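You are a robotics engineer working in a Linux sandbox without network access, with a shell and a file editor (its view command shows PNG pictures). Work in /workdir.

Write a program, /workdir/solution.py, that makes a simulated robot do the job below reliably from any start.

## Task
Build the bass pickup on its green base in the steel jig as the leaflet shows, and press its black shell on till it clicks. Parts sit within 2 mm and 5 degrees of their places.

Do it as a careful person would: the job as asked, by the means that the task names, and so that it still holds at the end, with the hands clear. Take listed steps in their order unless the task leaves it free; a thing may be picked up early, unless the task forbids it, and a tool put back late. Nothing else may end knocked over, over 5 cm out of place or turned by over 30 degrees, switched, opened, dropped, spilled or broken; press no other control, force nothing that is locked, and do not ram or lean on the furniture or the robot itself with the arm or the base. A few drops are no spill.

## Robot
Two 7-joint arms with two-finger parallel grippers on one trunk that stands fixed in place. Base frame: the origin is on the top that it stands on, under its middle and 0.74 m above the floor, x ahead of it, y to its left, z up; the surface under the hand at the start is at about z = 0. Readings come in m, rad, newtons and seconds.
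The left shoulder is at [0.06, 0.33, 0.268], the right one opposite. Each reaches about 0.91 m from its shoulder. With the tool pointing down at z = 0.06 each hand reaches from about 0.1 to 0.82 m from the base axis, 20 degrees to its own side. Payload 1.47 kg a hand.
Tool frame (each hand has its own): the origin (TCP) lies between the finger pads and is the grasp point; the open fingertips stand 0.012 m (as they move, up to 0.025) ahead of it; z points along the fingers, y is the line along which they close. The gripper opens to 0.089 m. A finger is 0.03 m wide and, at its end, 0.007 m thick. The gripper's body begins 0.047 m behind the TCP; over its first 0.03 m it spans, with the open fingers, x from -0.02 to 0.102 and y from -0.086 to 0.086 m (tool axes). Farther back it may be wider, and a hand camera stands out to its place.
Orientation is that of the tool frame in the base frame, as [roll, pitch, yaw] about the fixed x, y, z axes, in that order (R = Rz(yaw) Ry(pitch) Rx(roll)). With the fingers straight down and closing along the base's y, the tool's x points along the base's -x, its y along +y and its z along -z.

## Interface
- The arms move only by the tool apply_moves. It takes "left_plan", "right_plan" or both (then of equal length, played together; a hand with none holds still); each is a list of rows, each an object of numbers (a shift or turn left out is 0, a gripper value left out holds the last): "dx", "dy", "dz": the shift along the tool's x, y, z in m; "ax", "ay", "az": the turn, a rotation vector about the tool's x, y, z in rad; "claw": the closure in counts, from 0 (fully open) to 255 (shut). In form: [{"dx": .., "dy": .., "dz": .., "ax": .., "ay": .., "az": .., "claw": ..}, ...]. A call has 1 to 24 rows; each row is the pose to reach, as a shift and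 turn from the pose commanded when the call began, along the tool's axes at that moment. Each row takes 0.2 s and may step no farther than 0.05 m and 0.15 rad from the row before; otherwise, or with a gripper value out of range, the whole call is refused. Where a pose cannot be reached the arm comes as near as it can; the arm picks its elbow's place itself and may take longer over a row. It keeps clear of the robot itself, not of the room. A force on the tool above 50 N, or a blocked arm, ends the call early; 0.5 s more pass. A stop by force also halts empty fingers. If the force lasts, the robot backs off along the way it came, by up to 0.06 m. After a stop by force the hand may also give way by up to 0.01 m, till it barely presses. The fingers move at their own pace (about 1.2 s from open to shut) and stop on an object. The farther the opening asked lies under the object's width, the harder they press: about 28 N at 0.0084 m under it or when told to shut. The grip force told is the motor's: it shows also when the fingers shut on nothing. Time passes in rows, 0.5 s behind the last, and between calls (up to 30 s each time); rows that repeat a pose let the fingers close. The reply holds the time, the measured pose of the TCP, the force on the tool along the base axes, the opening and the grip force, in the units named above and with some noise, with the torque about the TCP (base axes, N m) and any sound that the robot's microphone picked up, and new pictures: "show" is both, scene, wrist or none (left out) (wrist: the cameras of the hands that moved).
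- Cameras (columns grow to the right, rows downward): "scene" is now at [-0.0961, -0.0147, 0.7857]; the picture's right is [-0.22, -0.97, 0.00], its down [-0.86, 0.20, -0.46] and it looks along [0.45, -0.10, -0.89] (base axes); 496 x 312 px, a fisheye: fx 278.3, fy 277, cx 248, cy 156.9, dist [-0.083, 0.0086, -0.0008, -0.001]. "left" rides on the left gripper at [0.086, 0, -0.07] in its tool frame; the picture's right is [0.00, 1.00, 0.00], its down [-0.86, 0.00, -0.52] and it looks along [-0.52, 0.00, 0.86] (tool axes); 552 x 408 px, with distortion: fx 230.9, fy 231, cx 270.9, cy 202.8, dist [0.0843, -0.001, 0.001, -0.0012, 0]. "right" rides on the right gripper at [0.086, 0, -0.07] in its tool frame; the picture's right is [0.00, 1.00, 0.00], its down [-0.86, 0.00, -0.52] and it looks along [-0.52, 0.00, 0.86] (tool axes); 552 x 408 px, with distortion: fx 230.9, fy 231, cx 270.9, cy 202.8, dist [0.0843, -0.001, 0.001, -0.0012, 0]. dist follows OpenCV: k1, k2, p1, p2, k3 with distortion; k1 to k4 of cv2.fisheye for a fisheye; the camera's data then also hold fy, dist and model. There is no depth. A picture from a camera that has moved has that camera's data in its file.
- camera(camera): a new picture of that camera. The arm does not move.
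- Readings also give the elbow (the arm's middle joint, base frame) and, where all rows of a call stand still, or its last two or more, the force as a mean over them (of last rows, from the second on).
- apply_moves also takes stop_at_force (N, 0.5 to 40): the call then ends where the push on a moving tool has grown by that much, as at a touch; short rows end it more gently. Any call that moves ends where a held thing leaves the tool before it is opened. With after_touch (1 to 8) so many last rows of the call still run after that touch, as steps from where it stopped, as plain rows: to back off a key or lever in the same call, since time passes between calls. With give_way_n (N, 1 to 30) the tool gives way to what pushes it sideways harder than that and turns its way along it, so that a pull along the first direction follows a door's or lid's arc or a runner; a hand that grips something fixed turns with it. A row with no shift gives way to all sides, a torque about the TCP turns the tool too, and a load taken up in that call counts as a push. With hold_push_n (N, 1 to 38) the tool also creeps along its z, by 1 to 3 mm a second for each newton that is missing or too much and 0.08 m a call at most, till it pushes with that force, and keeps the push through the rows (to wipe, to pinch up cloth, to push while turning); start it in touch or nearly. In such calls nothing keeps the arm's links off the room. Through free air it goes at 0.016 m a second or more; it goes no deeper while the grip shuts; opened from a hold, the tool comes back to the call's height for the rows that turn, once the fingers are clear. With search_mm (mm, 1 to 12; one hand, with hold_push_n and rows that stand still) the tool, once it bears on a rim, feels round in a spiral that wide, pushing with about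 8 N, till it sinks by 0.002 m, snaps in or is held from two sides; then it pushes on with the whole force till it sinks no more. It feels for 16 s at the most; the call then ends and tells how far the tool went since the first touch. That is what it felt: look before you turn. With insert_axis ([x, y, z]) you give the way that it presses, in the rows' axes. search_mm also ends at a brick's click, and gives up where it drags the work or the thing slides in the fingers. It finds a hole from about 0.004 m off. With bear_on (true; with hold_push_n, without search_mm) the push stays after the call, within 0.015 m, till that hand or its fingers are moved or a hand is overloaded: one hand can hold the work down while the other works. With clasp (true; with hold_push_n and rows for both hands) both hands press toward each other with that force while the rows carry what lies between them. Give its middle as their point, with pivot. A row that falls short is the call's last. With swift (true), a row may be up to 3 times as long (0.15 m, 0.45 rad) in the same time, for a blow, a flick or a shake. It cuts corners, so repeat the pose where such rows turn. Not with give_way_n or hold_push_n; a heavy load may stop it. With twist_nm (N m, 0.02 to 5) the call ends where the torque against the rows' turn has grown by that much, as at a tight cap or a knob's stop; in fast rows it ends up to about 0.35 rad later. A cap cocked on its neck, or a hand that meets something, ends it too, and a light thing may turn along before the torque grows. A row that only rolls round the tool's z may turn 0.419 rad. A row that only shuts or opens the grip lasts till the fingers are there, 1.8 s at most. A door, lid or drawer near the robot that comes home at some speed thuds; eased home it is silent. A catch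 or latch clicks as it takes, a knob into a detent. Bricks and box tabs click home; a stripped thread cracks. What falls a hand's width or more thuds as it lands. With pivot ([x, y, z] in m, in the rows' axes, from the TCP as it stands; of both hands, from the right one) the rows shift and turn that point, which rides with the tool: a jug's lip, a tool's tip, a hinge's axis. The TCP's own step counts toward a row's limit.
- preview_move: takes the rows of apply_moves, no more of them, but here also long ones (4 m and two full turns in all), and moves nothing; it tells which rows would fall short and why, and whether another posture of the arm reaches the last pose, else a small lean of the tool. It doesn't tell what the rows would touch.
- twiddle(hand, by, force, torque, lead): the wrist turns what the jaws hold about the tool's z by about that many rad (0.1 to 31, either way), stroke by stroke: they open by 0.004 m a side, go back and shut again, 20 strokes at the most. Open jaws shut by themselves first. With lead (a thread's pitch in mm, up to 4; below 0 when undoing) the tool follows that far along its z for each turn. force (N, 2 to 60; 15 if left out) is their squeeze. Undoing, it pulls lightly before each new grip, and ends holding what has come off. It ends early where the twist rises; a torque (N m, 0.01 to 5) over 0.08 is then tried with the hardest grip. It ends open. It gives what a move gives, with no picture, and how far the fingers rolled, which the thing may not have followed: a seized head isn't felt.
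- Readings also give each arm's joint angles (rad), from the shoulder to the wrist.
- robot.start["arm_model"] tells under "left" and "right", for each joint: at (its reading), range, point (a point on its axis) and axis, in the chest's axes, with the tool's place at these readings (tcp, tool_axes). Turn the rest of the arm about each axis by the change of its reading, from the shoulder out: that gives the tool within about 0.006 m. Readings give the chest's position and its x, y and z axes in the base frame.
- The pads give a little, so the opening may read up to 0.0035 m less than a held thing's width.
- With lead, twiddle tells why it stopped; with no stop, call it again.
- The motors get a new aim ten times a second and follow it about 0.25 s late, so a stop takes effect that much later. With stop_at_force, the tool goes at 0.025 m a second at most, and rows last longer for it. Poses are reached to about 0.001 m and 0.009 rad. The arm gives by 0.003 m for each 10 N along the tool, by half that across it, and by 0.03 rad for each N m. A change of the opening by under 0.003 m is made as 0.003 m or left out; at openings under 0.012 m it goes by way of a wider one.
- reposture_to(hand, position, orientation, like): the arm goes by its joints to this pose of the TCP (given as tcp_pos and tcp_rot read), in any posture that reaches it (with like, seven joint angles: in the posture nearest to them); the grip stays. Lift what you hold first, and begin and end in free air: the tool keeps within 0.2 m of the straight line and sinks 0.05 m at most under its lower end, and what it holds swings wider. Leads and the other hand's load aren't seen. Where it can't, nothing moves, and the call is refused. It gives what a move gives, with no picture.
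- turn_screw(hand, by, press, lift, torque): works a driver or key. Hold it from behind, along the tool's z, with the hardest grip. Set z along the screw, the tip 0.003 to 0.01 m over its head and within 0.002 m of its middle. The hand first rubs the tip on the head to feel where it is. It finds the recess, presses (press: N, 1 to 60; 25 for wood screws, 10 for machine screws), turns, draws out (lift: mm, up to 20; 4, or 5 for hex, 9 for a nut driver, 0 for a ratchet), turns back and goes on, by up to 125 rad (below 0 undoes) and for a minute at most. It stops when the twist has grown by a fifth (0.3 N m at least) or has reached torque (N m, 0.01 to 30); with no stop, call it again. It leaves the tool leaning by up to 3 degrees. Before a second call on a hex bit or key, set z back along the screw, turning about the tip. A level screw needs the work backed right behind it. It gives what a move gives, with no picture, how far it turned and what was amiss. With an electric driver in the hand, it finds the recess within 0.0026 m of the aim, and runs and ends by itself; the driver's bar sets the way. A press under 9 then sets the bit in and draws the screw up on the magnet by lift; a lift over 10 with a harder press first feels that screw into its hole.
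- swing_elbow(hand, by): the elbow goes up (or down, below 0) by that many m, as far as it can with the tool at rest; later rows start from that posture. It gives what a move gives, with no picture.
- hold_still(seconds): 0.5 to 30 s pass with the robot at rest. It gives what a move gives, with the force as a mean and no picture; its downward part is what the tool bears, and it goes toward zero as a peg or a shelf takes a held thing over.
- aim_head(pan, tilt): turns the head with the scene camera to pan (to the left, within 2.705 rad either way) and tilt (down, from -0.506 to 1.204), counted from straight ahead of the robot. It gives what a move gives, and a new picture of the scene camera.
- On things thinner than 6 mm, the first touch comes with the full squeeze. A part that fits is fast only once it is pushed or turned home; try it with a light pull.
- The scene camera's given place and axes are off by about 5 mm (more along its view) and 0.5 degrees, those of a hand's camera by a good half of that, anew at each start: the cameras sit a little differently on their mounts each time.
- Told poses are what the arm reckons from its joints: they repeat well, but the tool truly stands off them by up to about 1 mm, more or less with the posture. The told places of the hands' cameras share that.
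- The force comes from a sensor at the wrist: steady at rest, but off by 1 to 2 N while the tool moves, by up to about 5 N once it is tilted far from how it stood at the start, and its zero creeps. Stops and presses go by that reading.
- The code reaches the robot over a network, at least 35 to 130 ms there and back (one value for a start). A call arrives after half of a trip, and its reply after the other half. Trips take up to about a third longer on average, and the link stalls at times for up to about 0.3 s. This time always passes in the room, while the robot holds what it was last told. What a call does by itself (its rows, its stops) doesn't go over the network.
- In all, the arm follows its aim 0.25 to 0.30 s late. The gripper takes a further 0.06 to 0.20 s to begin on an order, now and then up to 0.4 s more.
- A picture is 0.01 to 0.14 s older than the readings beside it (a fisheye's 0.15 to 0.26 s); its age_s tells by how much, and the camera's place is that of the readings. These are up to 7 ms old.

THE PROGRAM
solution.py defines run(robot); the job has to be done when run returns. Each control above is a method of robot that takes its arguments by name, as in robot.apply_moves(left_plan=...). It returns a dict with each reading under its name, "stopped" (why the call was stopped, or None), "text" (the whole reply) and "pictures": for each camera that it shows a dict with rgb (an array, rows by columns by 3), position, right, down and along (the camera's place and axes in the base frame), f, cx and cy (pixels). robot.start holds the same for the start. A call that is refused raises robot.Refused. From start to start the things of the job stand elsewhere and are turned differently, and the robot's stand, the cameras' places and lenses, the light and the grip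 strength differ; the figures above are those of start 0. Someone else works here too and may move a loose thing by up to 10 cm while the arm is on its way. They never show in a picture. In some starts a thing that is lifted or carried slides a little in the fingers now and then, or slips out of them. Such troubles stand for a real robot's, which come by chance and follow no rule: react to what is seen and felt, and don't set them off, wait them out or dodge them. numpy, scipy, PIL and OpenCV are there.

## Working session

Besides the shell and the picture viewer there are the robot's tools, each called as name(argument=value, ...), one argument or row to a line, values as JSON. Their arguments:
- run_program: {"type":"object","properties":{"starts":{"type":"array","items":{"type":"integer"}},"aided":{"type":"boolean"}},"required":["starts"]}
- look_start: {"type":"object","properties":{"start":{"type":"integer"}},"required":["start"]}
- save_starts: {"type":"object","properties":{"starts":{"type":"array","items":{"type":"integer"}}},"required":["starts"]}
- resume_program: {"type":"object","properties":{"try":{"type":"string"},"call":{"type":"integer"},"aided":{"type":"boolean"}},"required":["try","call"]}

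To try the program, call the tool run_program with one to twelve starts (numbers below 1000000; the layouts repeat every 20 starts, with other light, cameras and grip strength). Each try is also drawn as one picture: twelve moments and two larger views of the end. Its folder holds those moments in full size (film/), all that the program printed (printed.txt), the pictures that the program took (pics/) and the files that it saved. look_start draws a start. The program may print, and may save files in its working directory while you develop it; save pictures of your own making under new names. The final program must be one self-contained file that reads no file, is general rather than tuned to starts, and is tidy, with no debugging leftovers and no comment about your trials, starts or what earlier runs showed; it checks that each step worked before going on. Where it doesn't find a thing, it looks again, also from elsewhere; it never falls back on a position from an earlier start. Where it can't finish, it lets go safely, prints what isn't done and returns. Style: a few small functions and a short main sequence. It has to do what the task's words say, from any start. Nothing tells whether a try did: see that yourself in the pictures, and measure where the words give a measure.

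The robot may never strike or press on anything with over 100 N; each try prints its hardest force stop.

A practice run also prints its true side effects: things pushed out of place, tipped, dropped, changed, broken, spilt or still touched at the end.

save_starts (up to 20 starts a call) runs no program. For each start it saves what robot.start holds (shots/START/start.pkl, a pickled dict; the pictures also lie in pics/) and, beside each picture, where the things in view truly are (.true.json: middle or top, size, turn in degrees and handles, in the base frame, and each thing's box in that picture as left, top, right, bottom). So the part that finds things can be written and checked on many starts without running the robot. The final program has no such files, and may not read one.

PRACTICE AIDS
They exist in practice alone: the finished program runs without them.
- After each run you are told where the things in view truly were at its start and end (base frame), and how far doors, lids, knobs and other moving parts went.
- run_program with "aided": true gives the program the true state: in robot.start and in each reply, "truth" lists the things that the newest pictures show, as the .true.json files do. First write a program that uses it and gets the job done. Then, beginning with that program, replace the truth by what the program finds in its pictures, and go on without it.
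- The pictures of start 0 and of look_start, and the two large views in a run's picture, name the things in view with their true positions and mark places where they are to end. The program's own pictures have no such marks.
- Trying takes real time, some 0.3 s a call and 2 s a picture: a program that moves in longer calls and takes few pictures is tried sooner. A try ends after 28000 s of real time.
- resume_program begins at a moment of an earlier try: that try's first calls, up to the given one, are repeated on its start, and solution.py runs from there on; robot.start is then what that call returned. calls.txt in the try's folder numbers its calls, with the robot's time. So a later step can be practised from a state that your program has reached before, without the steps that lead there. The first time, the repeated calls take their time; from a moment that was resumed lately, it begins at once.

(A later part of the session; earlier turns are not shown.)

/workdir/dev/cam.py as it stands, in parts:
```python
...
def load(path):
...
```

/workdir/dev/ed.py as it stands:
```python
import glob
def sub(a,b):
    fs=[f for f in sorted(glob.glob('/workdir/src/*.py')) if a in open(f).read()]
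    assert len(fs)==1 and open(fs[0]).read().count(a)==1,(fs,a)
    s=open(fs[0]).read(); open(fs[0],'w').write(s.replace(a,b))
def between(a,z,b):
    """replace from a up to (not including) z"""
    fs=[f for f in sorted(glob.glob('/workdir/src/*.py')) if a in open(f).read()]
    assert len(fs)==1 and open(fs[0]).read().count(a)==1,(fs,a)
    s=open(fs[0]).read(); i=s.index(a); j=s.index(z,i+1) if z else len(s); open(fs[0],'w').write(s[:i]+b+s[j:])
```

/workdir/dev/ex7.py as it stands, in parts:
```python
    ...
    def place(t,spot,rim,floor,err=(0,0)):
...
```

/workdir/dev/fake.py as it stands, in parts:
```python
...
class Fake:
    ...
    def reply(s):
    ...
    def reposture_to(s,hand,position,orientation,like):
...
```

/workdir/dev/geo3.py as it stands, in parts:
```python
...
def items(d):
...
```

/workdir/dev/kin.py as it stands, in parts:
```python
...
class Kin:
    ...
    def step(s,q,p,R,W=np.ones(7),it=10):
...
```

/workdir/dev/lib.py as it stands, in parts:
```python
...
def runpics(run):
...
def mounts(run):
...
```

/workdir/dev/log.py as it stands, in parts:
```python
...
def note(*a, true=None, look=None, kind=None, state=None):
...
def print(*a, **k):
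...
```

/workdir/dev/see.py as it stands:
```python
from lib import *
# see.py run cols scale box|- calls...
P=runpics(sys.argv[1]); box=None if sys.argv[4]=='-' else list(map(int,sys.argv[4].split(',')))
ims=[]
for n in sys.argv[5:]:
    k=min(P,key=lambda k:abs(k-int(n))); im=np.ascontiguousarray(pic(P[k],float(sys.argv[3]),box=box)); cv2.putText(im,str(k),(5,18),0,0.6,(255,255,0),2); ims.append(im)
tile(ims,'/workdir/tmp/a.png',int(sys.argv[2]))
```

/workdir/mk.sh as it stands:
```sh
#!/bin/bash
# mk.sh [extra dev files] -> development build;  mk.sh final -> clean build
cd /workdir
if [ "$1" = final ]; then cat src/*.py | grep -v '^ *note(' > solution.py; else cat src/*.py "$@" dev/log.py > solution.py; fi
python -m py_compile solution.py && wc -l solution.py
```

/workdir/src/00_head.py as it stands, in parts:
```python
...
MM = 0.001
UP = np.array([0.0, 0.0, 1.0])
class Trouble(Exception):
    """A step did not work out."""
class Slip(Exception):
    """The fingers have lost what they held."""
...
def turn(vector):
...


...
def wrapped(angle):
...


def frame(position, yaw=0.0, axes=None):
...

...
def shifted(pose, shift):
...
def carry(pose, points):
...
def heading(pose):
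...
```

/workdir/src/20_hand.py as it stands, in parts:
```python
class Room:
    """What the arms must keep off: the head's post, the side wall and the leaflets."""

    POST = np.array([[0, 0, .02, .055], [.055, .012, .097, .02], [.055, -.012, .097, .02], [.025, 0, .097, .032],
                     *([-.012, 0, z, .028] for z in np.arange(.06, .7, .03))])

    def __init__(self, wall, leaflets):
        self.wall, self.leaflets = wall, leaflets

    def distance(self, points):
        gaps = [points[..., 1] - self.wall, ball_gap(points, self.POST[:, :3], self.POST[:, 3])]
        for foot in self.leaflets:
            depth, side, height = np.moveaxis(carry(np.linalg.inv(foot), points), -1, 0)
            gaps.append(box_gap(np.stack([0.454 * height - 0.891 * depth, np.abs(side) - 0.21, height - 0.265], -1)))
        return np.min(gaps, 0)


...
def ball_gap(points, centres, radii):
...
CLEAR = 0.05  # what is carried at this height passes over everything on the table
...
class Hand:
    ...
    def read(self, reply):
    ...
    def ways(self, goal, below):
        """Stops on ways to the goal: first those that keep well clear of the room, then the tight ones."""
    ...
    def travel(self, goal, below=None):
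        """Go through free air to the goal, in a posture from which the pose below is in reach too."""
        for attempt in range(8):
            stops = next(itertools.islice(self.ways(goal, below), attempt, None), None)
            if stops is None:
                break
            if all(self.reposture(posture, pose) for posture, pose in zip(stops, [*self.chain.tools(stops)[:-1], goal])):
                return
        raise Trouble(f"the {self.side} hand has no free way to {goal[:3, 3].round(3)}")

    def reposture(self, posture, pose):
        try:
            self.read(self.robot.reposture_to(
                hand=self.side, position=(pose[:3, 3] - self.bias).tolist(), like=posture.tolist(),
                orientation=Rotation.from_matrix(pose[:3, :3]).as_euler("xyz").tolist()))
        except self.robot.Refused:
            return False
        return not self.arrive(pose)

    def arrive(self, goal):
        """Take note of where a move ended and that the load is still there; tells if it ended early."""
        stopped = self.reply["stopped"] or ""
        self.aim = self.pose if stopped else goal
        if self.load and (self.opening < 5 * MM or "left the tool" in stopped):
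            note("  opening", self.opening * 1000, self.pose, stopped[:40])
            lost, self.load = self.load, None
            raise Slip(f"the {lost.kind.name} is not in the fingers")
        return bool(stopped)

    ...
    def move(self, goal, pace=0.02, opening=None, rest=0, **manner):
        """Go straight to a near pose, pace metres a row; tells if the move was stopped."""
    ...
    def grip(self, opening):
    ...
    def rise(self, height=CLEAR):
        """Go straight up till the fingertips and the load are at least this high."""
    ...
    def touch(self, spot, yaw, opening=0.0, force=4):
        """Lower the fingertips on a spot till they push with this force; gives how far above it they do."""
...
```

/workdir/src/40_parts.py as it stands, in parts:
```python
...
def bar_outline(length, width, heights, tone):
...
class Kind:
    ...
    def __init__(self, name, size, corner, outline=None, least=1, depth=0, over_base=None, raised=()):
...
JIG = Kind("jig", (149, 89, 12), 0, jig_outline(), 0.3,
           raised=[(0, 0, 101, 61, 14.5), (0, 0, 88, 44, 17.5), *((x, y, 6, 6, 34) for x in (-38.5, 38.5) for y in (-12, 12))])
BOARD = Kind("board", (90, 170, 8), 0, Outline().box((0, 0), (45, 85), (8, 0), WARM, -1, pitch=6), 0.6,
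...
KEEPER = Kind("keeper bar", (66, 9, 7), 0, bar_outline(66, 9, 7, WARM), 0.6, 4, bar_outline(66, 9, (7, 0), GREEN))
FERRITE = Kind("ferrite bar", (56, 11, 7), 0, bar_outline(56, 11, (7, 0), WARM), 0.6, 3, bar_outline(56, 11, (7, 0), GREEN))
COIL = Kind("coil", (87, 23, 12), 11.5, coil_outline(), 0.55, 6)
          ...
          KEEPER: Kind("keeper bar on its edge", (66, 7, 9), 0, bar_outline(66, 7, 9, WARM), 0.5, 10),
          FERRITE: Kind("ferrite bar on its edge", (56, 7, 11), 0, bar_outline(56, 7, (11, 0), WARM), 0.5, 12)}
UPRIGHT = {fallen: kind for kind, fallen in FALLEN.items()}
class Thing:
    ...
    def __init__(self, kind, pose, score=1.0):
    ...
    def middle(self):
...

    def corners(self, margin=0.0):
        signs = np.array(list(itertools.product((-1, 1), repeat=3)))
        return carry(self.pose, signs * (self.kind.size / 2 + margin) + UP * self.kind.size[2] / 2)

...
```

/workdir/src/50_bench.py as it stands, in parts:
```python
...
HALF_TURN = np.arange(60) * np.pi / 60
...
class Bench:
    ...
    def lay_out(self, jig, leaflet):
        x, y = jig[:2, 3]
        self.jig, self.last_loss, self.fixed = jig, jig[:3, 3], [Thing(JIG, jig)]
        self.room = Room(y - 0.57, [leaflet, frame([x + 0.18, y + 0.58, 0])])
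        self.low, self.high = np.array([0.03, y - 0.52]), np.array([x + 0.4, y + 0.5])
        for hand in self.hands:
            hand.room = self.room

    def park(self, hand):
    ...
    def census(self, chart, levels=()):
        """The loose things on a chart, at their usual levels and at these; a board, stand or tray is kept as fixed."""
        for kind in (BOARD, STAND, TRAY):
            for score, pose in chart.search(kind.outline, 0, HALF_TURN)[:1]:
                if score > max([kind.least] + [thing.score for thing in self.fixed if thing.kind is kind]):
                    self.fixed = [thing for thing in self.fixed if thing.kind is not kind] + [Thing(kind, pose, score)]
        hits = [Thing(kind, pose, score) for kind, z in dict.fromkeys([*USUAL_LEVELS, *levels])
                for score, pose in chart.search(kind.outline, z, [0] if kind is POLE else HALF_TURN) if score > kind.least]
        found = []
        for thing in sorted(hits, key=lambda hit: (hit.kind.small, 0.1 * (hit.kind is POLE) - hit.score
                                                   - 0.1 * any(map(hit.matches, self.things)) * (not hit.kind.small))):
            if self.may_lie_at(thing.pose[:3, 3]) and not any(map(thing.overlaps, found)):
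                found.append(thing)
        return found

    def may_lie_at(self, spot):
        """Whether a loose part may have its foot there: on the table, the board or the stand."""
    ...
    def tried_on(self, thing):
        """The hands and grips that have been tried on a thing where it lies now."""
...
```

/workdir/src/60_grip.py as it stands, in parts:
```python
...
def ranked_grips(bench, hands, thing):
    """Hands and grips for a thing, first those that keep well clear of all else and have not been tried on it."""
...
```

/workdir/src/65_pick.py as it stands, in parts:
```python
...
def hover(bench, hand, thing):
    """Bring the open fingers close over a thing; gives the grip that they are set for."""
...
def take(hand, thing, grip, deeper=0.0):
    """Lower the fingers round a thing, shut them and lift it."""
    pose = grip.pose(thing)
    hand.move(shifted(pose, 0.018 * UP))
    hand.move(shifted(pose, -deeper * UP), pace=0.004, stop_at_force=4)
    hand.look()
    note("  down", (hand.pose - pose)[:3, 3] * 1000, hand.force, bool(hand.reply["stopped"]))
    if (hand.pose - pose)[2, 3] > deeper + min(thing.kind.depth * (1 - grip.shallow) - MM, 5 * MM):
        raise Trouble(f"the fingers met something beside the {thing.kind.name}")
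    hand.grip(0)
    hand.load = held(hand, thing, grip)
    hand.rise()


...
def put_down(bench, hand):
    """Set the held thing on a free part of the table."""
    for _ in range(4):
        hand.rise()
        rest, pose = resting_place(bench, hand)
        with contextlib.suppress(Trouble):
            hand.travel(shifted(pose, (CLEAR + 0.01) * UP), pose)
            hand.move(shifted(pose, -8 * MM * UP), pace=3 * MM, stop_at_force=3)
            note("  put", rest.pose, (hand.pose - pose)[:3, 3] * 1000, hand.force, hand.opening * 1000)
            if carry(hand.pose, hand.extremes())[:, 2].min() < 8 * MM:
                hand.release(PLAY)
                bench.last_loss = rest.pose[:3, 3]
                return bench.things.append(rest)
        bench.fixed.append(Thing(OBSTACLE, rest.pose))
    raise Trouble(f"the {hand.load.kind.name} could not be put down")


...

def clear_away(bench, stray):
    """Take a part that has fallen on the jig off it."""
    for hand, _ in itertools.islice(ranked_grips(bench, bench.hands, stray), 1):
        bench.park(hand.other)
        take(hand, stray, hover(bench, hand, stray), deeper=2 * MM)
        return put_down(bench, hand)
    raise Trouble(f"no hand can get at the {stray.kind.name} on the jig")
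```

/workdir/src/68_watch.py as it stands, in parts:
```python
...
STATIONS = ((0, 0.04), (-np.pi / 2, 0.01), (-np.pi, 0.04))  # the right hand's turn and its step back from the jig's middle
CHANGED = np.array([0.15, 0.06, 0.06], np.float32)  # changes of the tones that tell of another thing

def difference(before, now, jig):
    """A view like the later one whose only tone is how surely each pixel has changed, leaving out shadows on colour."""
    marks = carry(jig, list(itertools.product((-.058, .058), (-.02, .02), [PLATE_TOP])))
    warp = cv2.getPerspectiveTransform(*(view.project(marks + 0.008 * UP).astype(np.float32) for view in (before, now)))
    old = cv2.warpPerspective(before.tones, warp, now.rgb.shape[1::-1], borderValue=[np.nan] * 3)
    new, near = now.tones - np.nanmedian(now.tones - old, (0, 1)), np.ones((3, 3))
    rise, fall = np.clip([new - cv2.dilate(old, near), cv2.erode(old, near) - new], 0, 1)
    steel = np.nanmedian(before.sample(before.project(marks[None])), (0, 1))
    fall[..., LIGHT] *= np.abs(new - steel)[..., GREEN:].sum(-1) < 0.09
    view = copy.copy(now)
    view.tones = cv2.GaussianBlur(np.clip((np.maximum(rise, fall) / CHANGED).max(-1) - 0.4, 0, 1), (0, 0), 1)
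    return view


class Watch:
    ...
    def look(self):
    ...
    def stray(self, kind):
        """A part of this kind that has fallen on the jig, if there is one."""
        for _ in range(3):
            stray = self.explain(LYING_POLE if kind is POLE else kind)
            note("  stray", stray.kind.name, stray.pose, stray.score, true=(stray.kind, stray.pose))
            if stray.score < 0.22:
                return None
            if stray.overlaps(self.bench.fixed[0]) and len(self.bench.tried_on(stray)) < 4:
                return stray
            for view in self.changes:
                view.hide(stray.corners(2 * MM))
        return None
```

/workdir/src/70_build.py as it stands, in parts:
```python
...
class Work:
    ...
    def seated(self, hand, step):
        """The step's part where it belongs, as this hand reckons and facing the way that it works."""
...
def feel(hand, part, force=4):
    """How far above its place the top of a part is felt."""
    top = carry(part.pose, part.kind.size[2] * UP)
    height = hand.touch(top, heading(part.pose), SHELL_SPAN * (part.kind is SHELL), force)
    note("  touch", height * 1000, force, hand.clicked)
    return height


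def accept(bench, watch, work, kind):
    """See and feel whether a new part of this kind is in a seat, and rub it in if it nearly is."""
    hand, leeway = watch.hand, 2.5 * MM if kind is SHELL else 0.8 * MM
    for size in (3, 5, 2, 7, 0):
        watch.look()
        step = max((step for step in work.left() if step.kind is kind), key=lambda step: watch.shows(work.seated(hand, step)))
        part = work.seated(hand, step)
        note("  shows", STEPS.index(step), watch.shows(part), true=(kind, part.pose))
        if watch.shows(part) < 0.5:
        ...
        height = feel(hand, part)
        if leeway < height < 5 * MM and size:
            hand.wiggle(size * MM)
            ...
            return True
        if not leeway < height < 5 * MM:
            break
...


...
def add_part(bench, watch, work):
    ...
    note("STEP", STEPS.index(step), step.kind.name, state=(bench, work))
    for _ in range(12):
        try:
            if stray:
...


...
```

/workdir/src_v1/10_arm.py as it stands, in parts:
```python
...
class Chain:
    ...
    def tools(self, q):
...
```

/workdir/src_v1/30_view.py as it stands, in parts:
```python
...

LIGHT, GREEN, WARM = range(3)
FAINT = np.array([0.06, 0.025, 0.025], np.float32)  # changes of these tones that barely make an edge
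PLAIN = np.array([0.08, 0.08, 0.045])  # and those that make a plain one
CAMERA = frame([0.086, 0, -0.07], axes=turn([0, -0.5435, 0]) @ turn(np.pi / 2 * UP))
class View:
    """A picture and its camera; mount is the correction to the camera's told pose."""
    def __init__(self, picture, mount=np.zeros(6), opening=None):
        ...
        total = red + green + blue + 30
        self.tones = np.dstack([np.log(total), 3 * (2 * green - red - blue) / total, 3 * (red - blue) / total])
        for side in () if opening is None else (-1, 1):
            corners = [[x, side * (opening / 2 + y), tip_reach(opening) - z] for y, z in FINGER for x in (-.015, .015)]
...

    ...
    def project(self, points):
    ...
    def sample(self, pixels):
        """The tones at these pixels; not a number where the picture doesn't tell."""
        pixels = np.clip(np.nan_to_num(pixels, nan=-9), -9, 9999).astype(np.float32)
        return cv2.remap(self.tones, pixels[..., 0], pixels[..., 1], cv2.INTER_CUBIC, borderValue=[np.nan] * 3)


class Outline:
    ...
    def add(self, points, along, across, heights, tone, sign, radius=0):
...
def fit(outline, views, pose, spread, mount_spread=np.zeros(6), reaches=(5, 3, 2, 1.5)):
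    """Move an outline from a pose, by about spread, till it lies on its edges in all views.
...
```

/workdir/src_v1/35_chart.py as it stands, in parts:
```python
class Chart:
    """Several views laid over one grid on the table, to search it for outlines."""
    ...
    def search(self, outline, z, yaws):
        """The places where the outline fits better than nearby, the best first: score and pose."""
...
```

```bash
cd /workdir/dev; cat > fe.py <<'EOF'
from lib import *
def samples(runs,name):
    for run in runs:
        P=runpics(run); M=mounts(run); seen=set()
        for n,p in P.items():
            if p['cam']=='scene' or p['cam'] not in M or p['position'][2]<0.085: continue
            for t in p['truth']:
                c=np.array(t['centre']); d=np.linalg.norm(c[:2]-p['position'][:2])
                if name in t['name'] and c[2]<0.0185 and t['foot_top_z'][0]<0.0145 and d<0.6*p['position'][2]:
                    key=(tuple(np.round(c[:2]/.01)),tuple(np.round(np.array(p['position'])/.04)))
                    if key in seen: continue
                    v=View(p,M[p['cam']],0.089 if p['position'][2]>.14 else .023)
                    if np.isnan(v.sample(v.project(c+np.array([[[x,y,0] for x in (-.02,.02) for y in (-.02,.02)]])))).any(): continue
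                    seen.add(key); yield run,n,v,t
pc=lambda a:np.percentile(a,[0,10,50,90,100]).round(2) if len(a) else None
runs=['027_start%d'%i for i in (4,5,6,8,9,12)]+['024_start4','024_start5','024_start6']
for name,kind,hs in (('ferrite',FERRITE,[(WARM,(7,0)),(LIGHT,(7,0))]),('keeper',KEEPER,[(WARM,7)])):
  S=list(samples(runs,name))
  for tone,h in hs:
    o=bar_outline(kind.size[0]*1000,kind.size[1]*1000,h,tone); R=collections.defaultdict(list)
    for run,n,v,t in S:
        c=np.array(t['centre']); z=0.014*(c[2]>.01)
        H=[(sc,p) for sc,p in Chart([v],c[:2]-.05,c[:2]+.05).search(o,z,HALF_TURN) if np.linalg.norm(p[:2,3]-c[:2])<.009]
        sc,p=H[0] if H else (0,frame([c[0],c[1],z],np.radians(t['yaw'])))
        f=fit(o,[v],p,np.array([.003,.003,.00005,.002,.002,.05])); e=turn(heading(f[0])*UP).T@(c-f[0][:3,3])*1000
        R[(z,abs(t['tilt']-90)<20)].append([sc,f[1],abs(e[0]),abs(e[1])])
    for k,a in R.items(): a=np.array(a); print(name,tone,k,len(a),'score',pc(a[:,0]),'met',pc(a[:,1]),'err',pc(a[:,2])[2:],pc(a[:,3])[2:])
EOF
python fe.py
```

```text
ferrite 2 (np.float64(0.014), False) 29 score [0.2  0.89 0.91 0.94 0.95] met [0.16 0.5  0.71 0.87 0.91] err [0.8  1.36 5.27] [0.65 1.45 1.74]
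ferrite 2 (np.float64(0.0), False) 16 score [0.29 0.32 0.39 0.46 0.56] met [0.21 0.34 0.41 0.53 0.59] err [1.78 2.42 2.62] [1.45 2.99 3.76]
ferrite 0 (np.float64(0.014), False) 29 score [0.   0.37 0.43 0.6  0.71] met [0.24 0.33 0.47 0.71 0.83] err [0.9  2.34 2.58] [3.19 8.41 8.56]
ferrite 0 (np.float64(0.0), False) 16 score [0.87 0.88 0.89 0.92 0.93] met [0.5  0.59 0.99 1.   1.  ] err [0.35 0.79 1.16] [0.54 1.22 1.42]
keeper 2 (np.float64(0.014), False) 29 score [0.67 0.87 0.92 0.94 0.94] met [0.5  0.52 0.68 0.98 1.  ] err [0.57 1.05 1.39] [1.   1.78 2.14]
keeper 2 (np.float64(0.0), False) 20 score [0.46 0.62 0.79 0.83 0.86] met [0.49 0.58 0.97 1.   1.  ] err [0.57 1.31 2.12] [0.6  1.78 4.15]
keeper 2 (np.float64(0.0), True) 25 score [0.62 0.69 0.74 0.77 0.79] met [0.37 0.45 0.51 0.78 0.88] err [0.72 1.34 1.6 ] [0.89 1.44 2.73]
```

```bash
cd /workdir/dev; python see.py 027_start8 3 2.2 150,60,400,300 113 123 134 144 155 165
```

```text
(no output)
```

View /workdir/tmp/a.png

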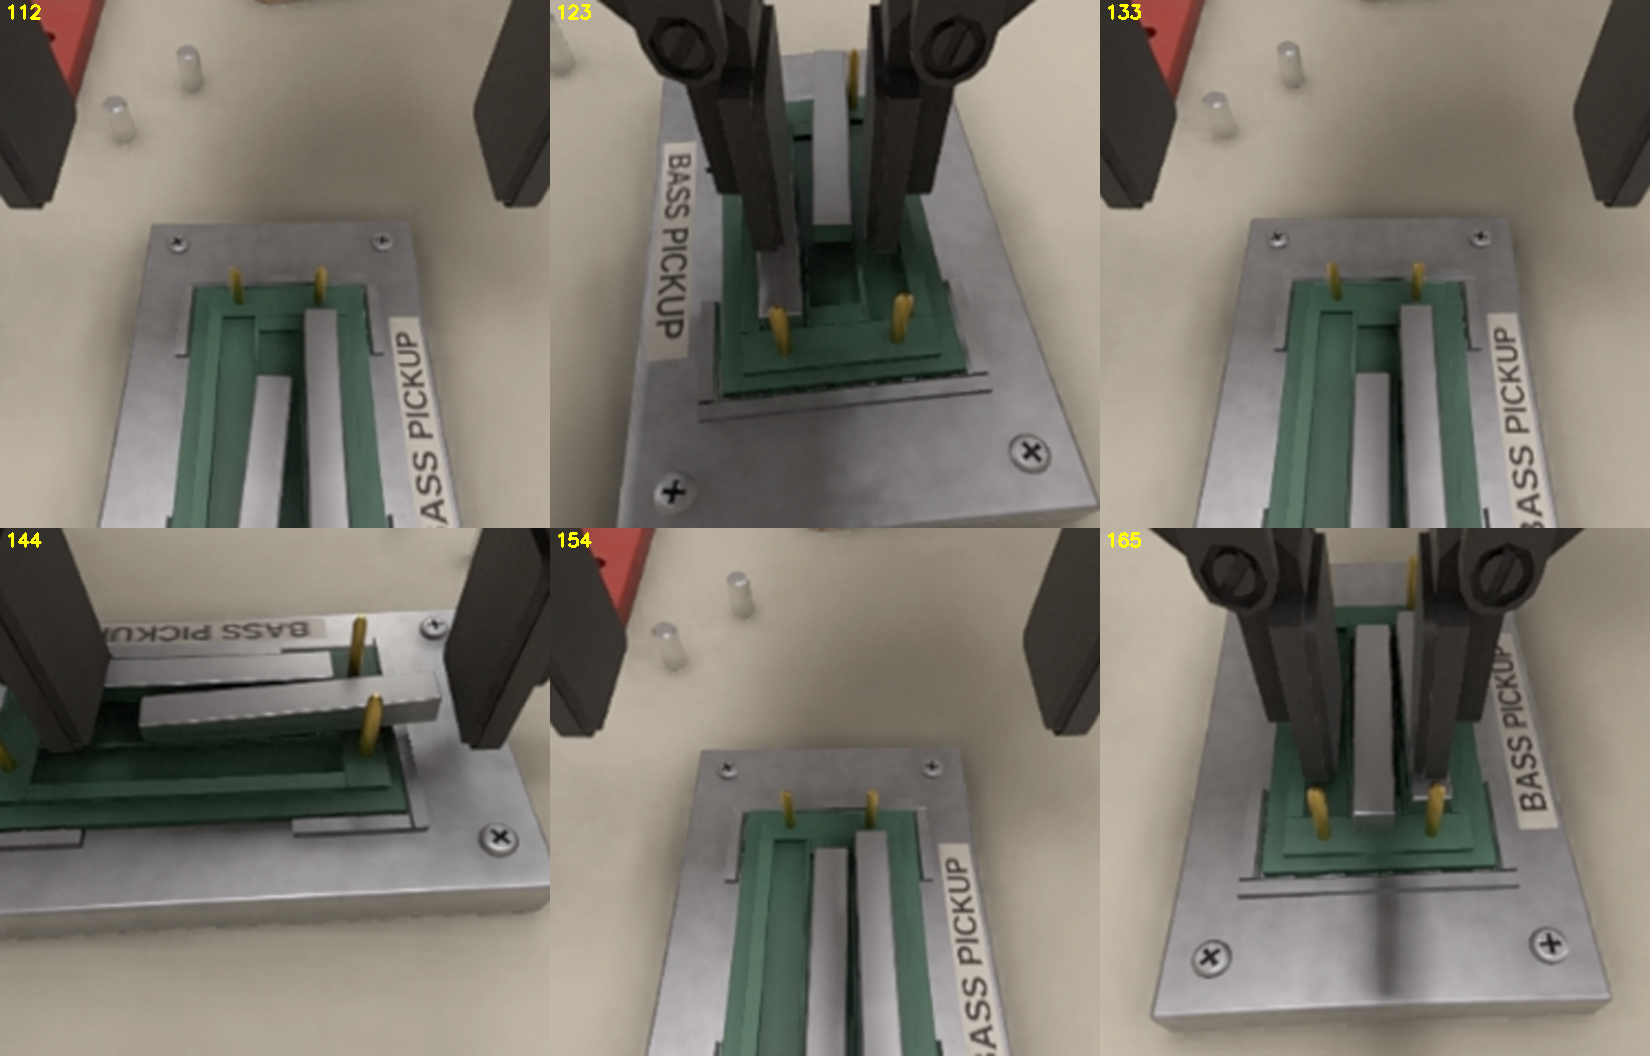

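```bash
cd /workdir/dev; python - <<'EOF'
from ed import *
# room
sub('''"""What the arms must keep off: the head's post, the side wall and the leaflets."""''','''"""What the arms must keep off: the head's post, the walls ahead and to the right, and the leaflets."""''')
sub('''    def __init__(self, wall, leaflets):
        self.wall, self.leaflets = wall, leaflets
''','''    def __init__(self, corner, leaflets):
        self.corner, self.leaflets = corner, leaflets
''')
sub('''[points[..., 1] - self.wall, ball_gap(''','''[self.corner[0] - points[..., 0], points[..., 1] - self.corner[1], ball_gap(''')
sub('''Room(y - 0.57, [leaflet''','''Room((x + 0.42, y - 0.57), [leaflet''')
between('''        for attempt in range(8):
            stops''','''    def arrive''','''        for attempt in range(8):
            stops = next(itertools.islice(self.ways(goal, below), attempt, None), None)
            if stops is None:
                break
            with contextlib.suppress(self.robot.Refused):
                for posture, pose in zip(stops, [*self.chain.tools(stops)[:-1], goal]):
                    back = self.joints, self.pose
                    if self.reposture(posture, pose):
                        self.reposture(*back)
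                        raise Trouble(f"the {self.side} arm met something on its way")
                return
        raise Trouble(f"the {self.side} hand has no free way to {goal[:3, 3].round(3)}")

    def reposture(self, posture, pose):
        self.read(self.robot.reposture_to(
            hand=self.side, position=(pose[:3, 3] - self.bias).tolist(), like=posture.tolist(),
            orientation=Rotation.from_matrix(pose[:3, :3]).as_euler("xyz").tolist()))
        return self.arrive(pose)

''')
# tones
sub('''LIGHT, GREEN, WARM = range(3)
FAINT = np.array([0.06, 0.025, 0.025], np.float32)''','''LIGHT, GREEN, WARM, GLOW = range(4)
FAINT = np.array([0.06, 0.025, 0.025, 0.035], np.float32)''')
sub('PLAIN = np.array([0.08, 0.08, 0.045])','PLAIN = np.array([0.08, 0.08, 0.045, 0.06])')
sub('''        self.tones = np.dstack([np.log(total), 3 * (2 * green - red - blue) / total, 3 * (red - blue) / total])
''','''        light, warm = np.log(total), 3 * (red - blue) / total
        self.tones = np.dstack([light, 3 * (2 * green - red - blue) / total, warm, warm + 0.2 * light])
''')
sub('cv2.INTER_CUBIC, borderValue=[np.nan] * 3)','''cv2.INTER_CUBIC, borderValue=[np.nan] * 4)

    def shows_steel(self, point):
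        """Whether the picture is neither dark nor strongly coloured at this point."""
        light, green, warm, _ = self.sample(self.project([[point]]))[0, 0] - np.nanmedian(self.tones[::8, ::8], (0, 1))
        return light > -0.85 and abs(green) < 0.25 and warm < 0.1''')
sub('now.rgb.shape[1::-1], borderValue=[np.nan] * 3)','now.rgb.shape[1::-1], borderValue=[np.nan] * 4)')
sub('CHANGED = np.array([0.15, 0.06, 0.06], np.float32)','CHANGED = np.array([0.15, 0.06, 0.06, 1], np.float32)')
sub('[..., GREEN:].sum(-1)','[..., [GREEN, WARM]].sum(-1)')
sub('bar_outline(56, 11, (7, 0), WARM)','bar_outline(56, 11, (7, 0), GLOW)')
sub('bar_outline(56, 7, (11, 0), WARM)','bar_outline(56, 7, (11, 0), GLOW)')
sub('''            if self.may_lie_at(thing.pose[:3, 3]) and not any(map(thing.overlaps, found)):
                found.append(thing)
''','''            if self.may_lie_at(thing.pose[:3, 3]) and not any(map(thing.overlaps, found)):
                if not thing.kind.small or any(view.shows_steel(thing.top()) for view in chart.views):
                    found.append(thing)
''')
sub('''    def corners(self, margin''','''    def top(self):
        return carry(self.pose, UP * self.kind.size[2])

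    def corners(self, margin''')
sub('''    top = carry(part.pose, part.kind.size[2] * UP)
    height = hand.touch(top, heading''','''    height = hand.touch(part.top(), heading''')
sub('(0, 0, 88, 44, 17.5)','(0, 0, 88, 44, 16.5)')
sub('if stray.score < 0.22:','if stray.score < 0.3:')
sub('len(self.bench.tried_on(stray)) < 4','len(self.bench.tried_on(stray)) < 6')
sub('''        if leeway < height < 5 * MM and size:''','''        if leeway < height < 4 * MM and size:''')
sub('''        if not leeway < height < 5 * MM:''','''        if not leeway < height < 4 * MM:''')
sub('[:, 2].min() < 8 * MM:','[:, 2].min() < 13 * MM:')
sub('''    for _ in range(12):
        try:''','''    for _ in range(20):
        try:''')
sub('''    hand.grip(0)
    hand.load = held''','''    if hand.reply["stopped"]:
        hand.move(shifted(hand.aim, 0.3 * MM * UP))
    hand.grip(0)
    hand.load = held''')
sub('''    hand.move(shifted(pose, -deeper * UP), pace=0.004, stop_at_force=4)
    hand.look()''','''    touched = hand.move(shifted(pose, -deeper * UP), pace=0.004, stop_at_force=4)
    hand.look()''')
sub('''    if hand.reply["stopped"]:
        hand.move(shifted(hand.aim, 0.3''','''    if touched:
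        hand.move(shifted(hand.aim, 0.3''')
between('def clear_away(','\n\n\n' if False else None,'''def drag(hand, stray):
    """Slide a part on the jig lengthwise outward, under the fingertips."""
    along = stray.pose[:3, 0]
    outward = along * [1, 1, 0] * np.sign(along @ ((stray.middle() - hand.jig[:3, 3]) * [1, 1, 0] + 0.1 * UP))
    if abs(hand.touch(stray.top(), heading(stray.pose) % np.pi)) < 5 * MM:
        hand.move(shifted(hand.aim, 0.6 * stray.kind.size[0] * outward), pace=2 * MM, hold_push_n=4, stop_at_force=12)
        hand.aim = hand.pose
    hand.rise()


def clear_away(bench, stray):
    """Take a part that has fallen on the jig off it; shift it if the fingers cannot get hold of it."""
    hand, _ = next(ranked_grips(bench, bench.hands, stray), (None, None))
    if hand and len(bench.tried_on(stray)) % 3 < 2:
        bench.park(hand.other)
        take(hand, stray, hover(bench, hand, stray), deeper=2 * MM)
        put_down(bench, hand)
    else:
        bench.tries.append((stray, None, None))
        drag(bench.hands[0], stray)


''')
EOF
cat > torture.py <<'EOF'
_insert = insert
RNG = np.random.default_rng(int(__import__("time").time() * 1000) % 100000)
DROPS = collections.Counter()
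CHANCE = {"keeper bar": .6, "ferrite bar": .7, "coil": .6, "pole piece": 0.4, "shell": 1}
def insert(hand, work, step):
    DROPS[step] += 1
    if DROPS[step] == 1 and RNG.random() < CHANCE[step.kind.name]:
        where = RNG.choice(["lift", "way", "near", "over", "low"], p=[.15, .25, .2, .25, .15])
        pose = shifted(work.seated(hand, step).pose @ np.linalg.inv(hand.load.pose), (CLEAR - step.place[2]) * UP)
        way = (hand.pose - pose)[:3, 3]
        if where in ("way", "near"):
            s = RNG.random() if where == "way" else min(1, RNG.uniform(0.005, .06) / np.linalg.norm(way))
            pose = frame(pose[:3, 3] + s * way, axes=turn(s * wrapped(heading(hand.pose) - heading(pose)) * UP) @ pose[:3, :3])
        if where != "lift": hand.travel(pose)
        if where == "low": hand.move(shifted(pose, (step.rim + .004 - CLEAR) * RNG.uniform(.4, 1) * UP))
        note("DROP", where, np.linalg.inv(hand.jig) @ hand.pose @ hand.load.pose)
        hand.load = None
        hand.grip(hand.opening + 0.008)
        raise Slip("dropped on purpose")
    _insert(hand, work, step)
EOF
sed -i 's/\[(WARM,(7,0)),(LIGHT,(7,0))\]/[(GLOW,(7,0))]/; s/,(.keeper.,KEEPER,\[(WARM,7)\]))/,)/' fe.py; python fe.py;  python st2.py 024_start4 024_start5 027_start8 027_start9 | cut -c1-150; cd ..; ./mk.sh dev/torture.py
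```

```text
ferrite 3 (np.float64(0.014), False) 29 score [0.49 0.87 0.89 0.92 0.94] met [0.45 0.52 0.79 0.97 0.99] err [0.65 1.02 1.97] [0.67 1.44 2.97]
ferrite 3 (np.float64(0.0), False) 16 score [0.68 0.73 0.75 0.78 0.79] met [0.42 0.44 0.54 0.58 0.66] err [0.88 1.28 1.86] [0.55 1.84 2.09]
024_start4 85 keeper bar [-73. -38.  10.   0. -11. -15.] score 0.58 YES err [-0.4  1.  -0.2] yaw -0 tilt 169 1.7s
024_start4 104 keeper bar [-78. 104.   3.   0.   3. 109.] score -0.02 no 1.4s
024_start4 165 keeper bar [ 62.   6.   4.  -0.  -3. -82.] score 0.58 no err [ 0.2 -1.4  0.7] yaw -0 tilt 90 3.1s
024_start5 79 keeper bar [ 11. 107.   2.   0.  -0.  21.] score 0.45 no err [-0.4 -3.7  1.1] yaw 1 tilt 180 3.0s
024_start5 167 keeper bar [ 10.  30.  21.   0.   1. -60.] score 0.50 YES err [-2.8 -0.4  0.8] yaw 1 tilt 90 3.2s
024_start5 257 keeper bar [ 10.  30.  21.   0.   0. -60.] score 0.49 YES err [-2.6  0.5  0.3] yaw 1 tilt 90 3.2s
024_start5 294 keeper bar [  12.  102.    4.   -0.    2. -158.] score 0.54 no 3.5s
024_start5 589 ferrite bar [-72. -99.   4.   0.  -3.  91.] score -0.02 no 2.0s
027_start8 116 keeper bar [  3.  20.  21.   0.  -2. -96.] score 0.65 YES err [-3.7  0.5 -0. ] yaw 1 tilt 0 1.8s
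027_start8 137 keeper bar [-0. 19. 19.  0. -1. 88.] score 0.64 YES err [ 4.3 -0.8  1.3] yaw 2 tilt 4 1.8s
027_start8 158 keeper bar [-1.  5. 21.  0. -2. 88.] score 0.74 YES err [-0.  -0.2 -1. ] yaw 1 tilt 3 1.8s
027_start8 220 keeper bar [-0.  5. 21. -0. -3. 88.] score 0.75 YES err [ 1.8 -1.6 -0. ] yaw 3 tilt 0 1.6s
027_start8 240 keeper bar [-2.  5. 21.  0. -2. 87.] score 0.74 YES err [ 1.  -0.  -0.8] yaw 2 tilt 3 1.8s
027_start9 155 keeper bar [-78. 107.   4.  -0.  -3. -89.] score -0.02 no err [-20.  -28.6  -0.2] yaw 19 tilt 0 1.7s
027_start9 332 coil [  6.  43.  23.  17.   6. 149.] score 0.66 YES err [ 3.2 -2.1  1.9] yaw 1 tilt 16 1.9s
027_start9 352 coil [ -88.  -13.   10.  -24.   -2. -146.] score 0.16 no 2.0s
027_start9 413 coil [ 75.  34.   6.   8.  -0. -81.] score 0.39 no err [ 2.   1.3 -0.1] yaw -0 tilt 0 4.3s
027_start9 495 lying pole piece [ -53.  -79.    9.    0.   45. -113.] score -0.06 no err [-31.4  93.5  -1. ] yaw -64 tilt 0 0.8s
027_start9 696 lying pole piece [-45. -76.  15.   0. -46.  69.] score -0.05 no err [164.4 -99.8  -9.8] yaw 27 tilt 90 1.0s
027_start9 741 lying pole piece [-48.  79.   9.   0. -45. -69.] score -0.06 no 1.0s
027_start9 818 lying pole piece [  4.  -7.  38.   0.   1. 154.] score 0.68 YES err [ 1.1 -1.   1.1] yaw -80 tilt 90 1.0s
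027_start9 854 lying pole piece [  3.  -6.  38.   0.  -1. -12.] score 0.64 YES err [-1.2  1.   0.5] yaw 83 tilt 90 1.0s
027_start9 881 pole piece [27.  1. 32.  0.  0.  0.] score 0.23 no 1.0s
1520 solution.py
```

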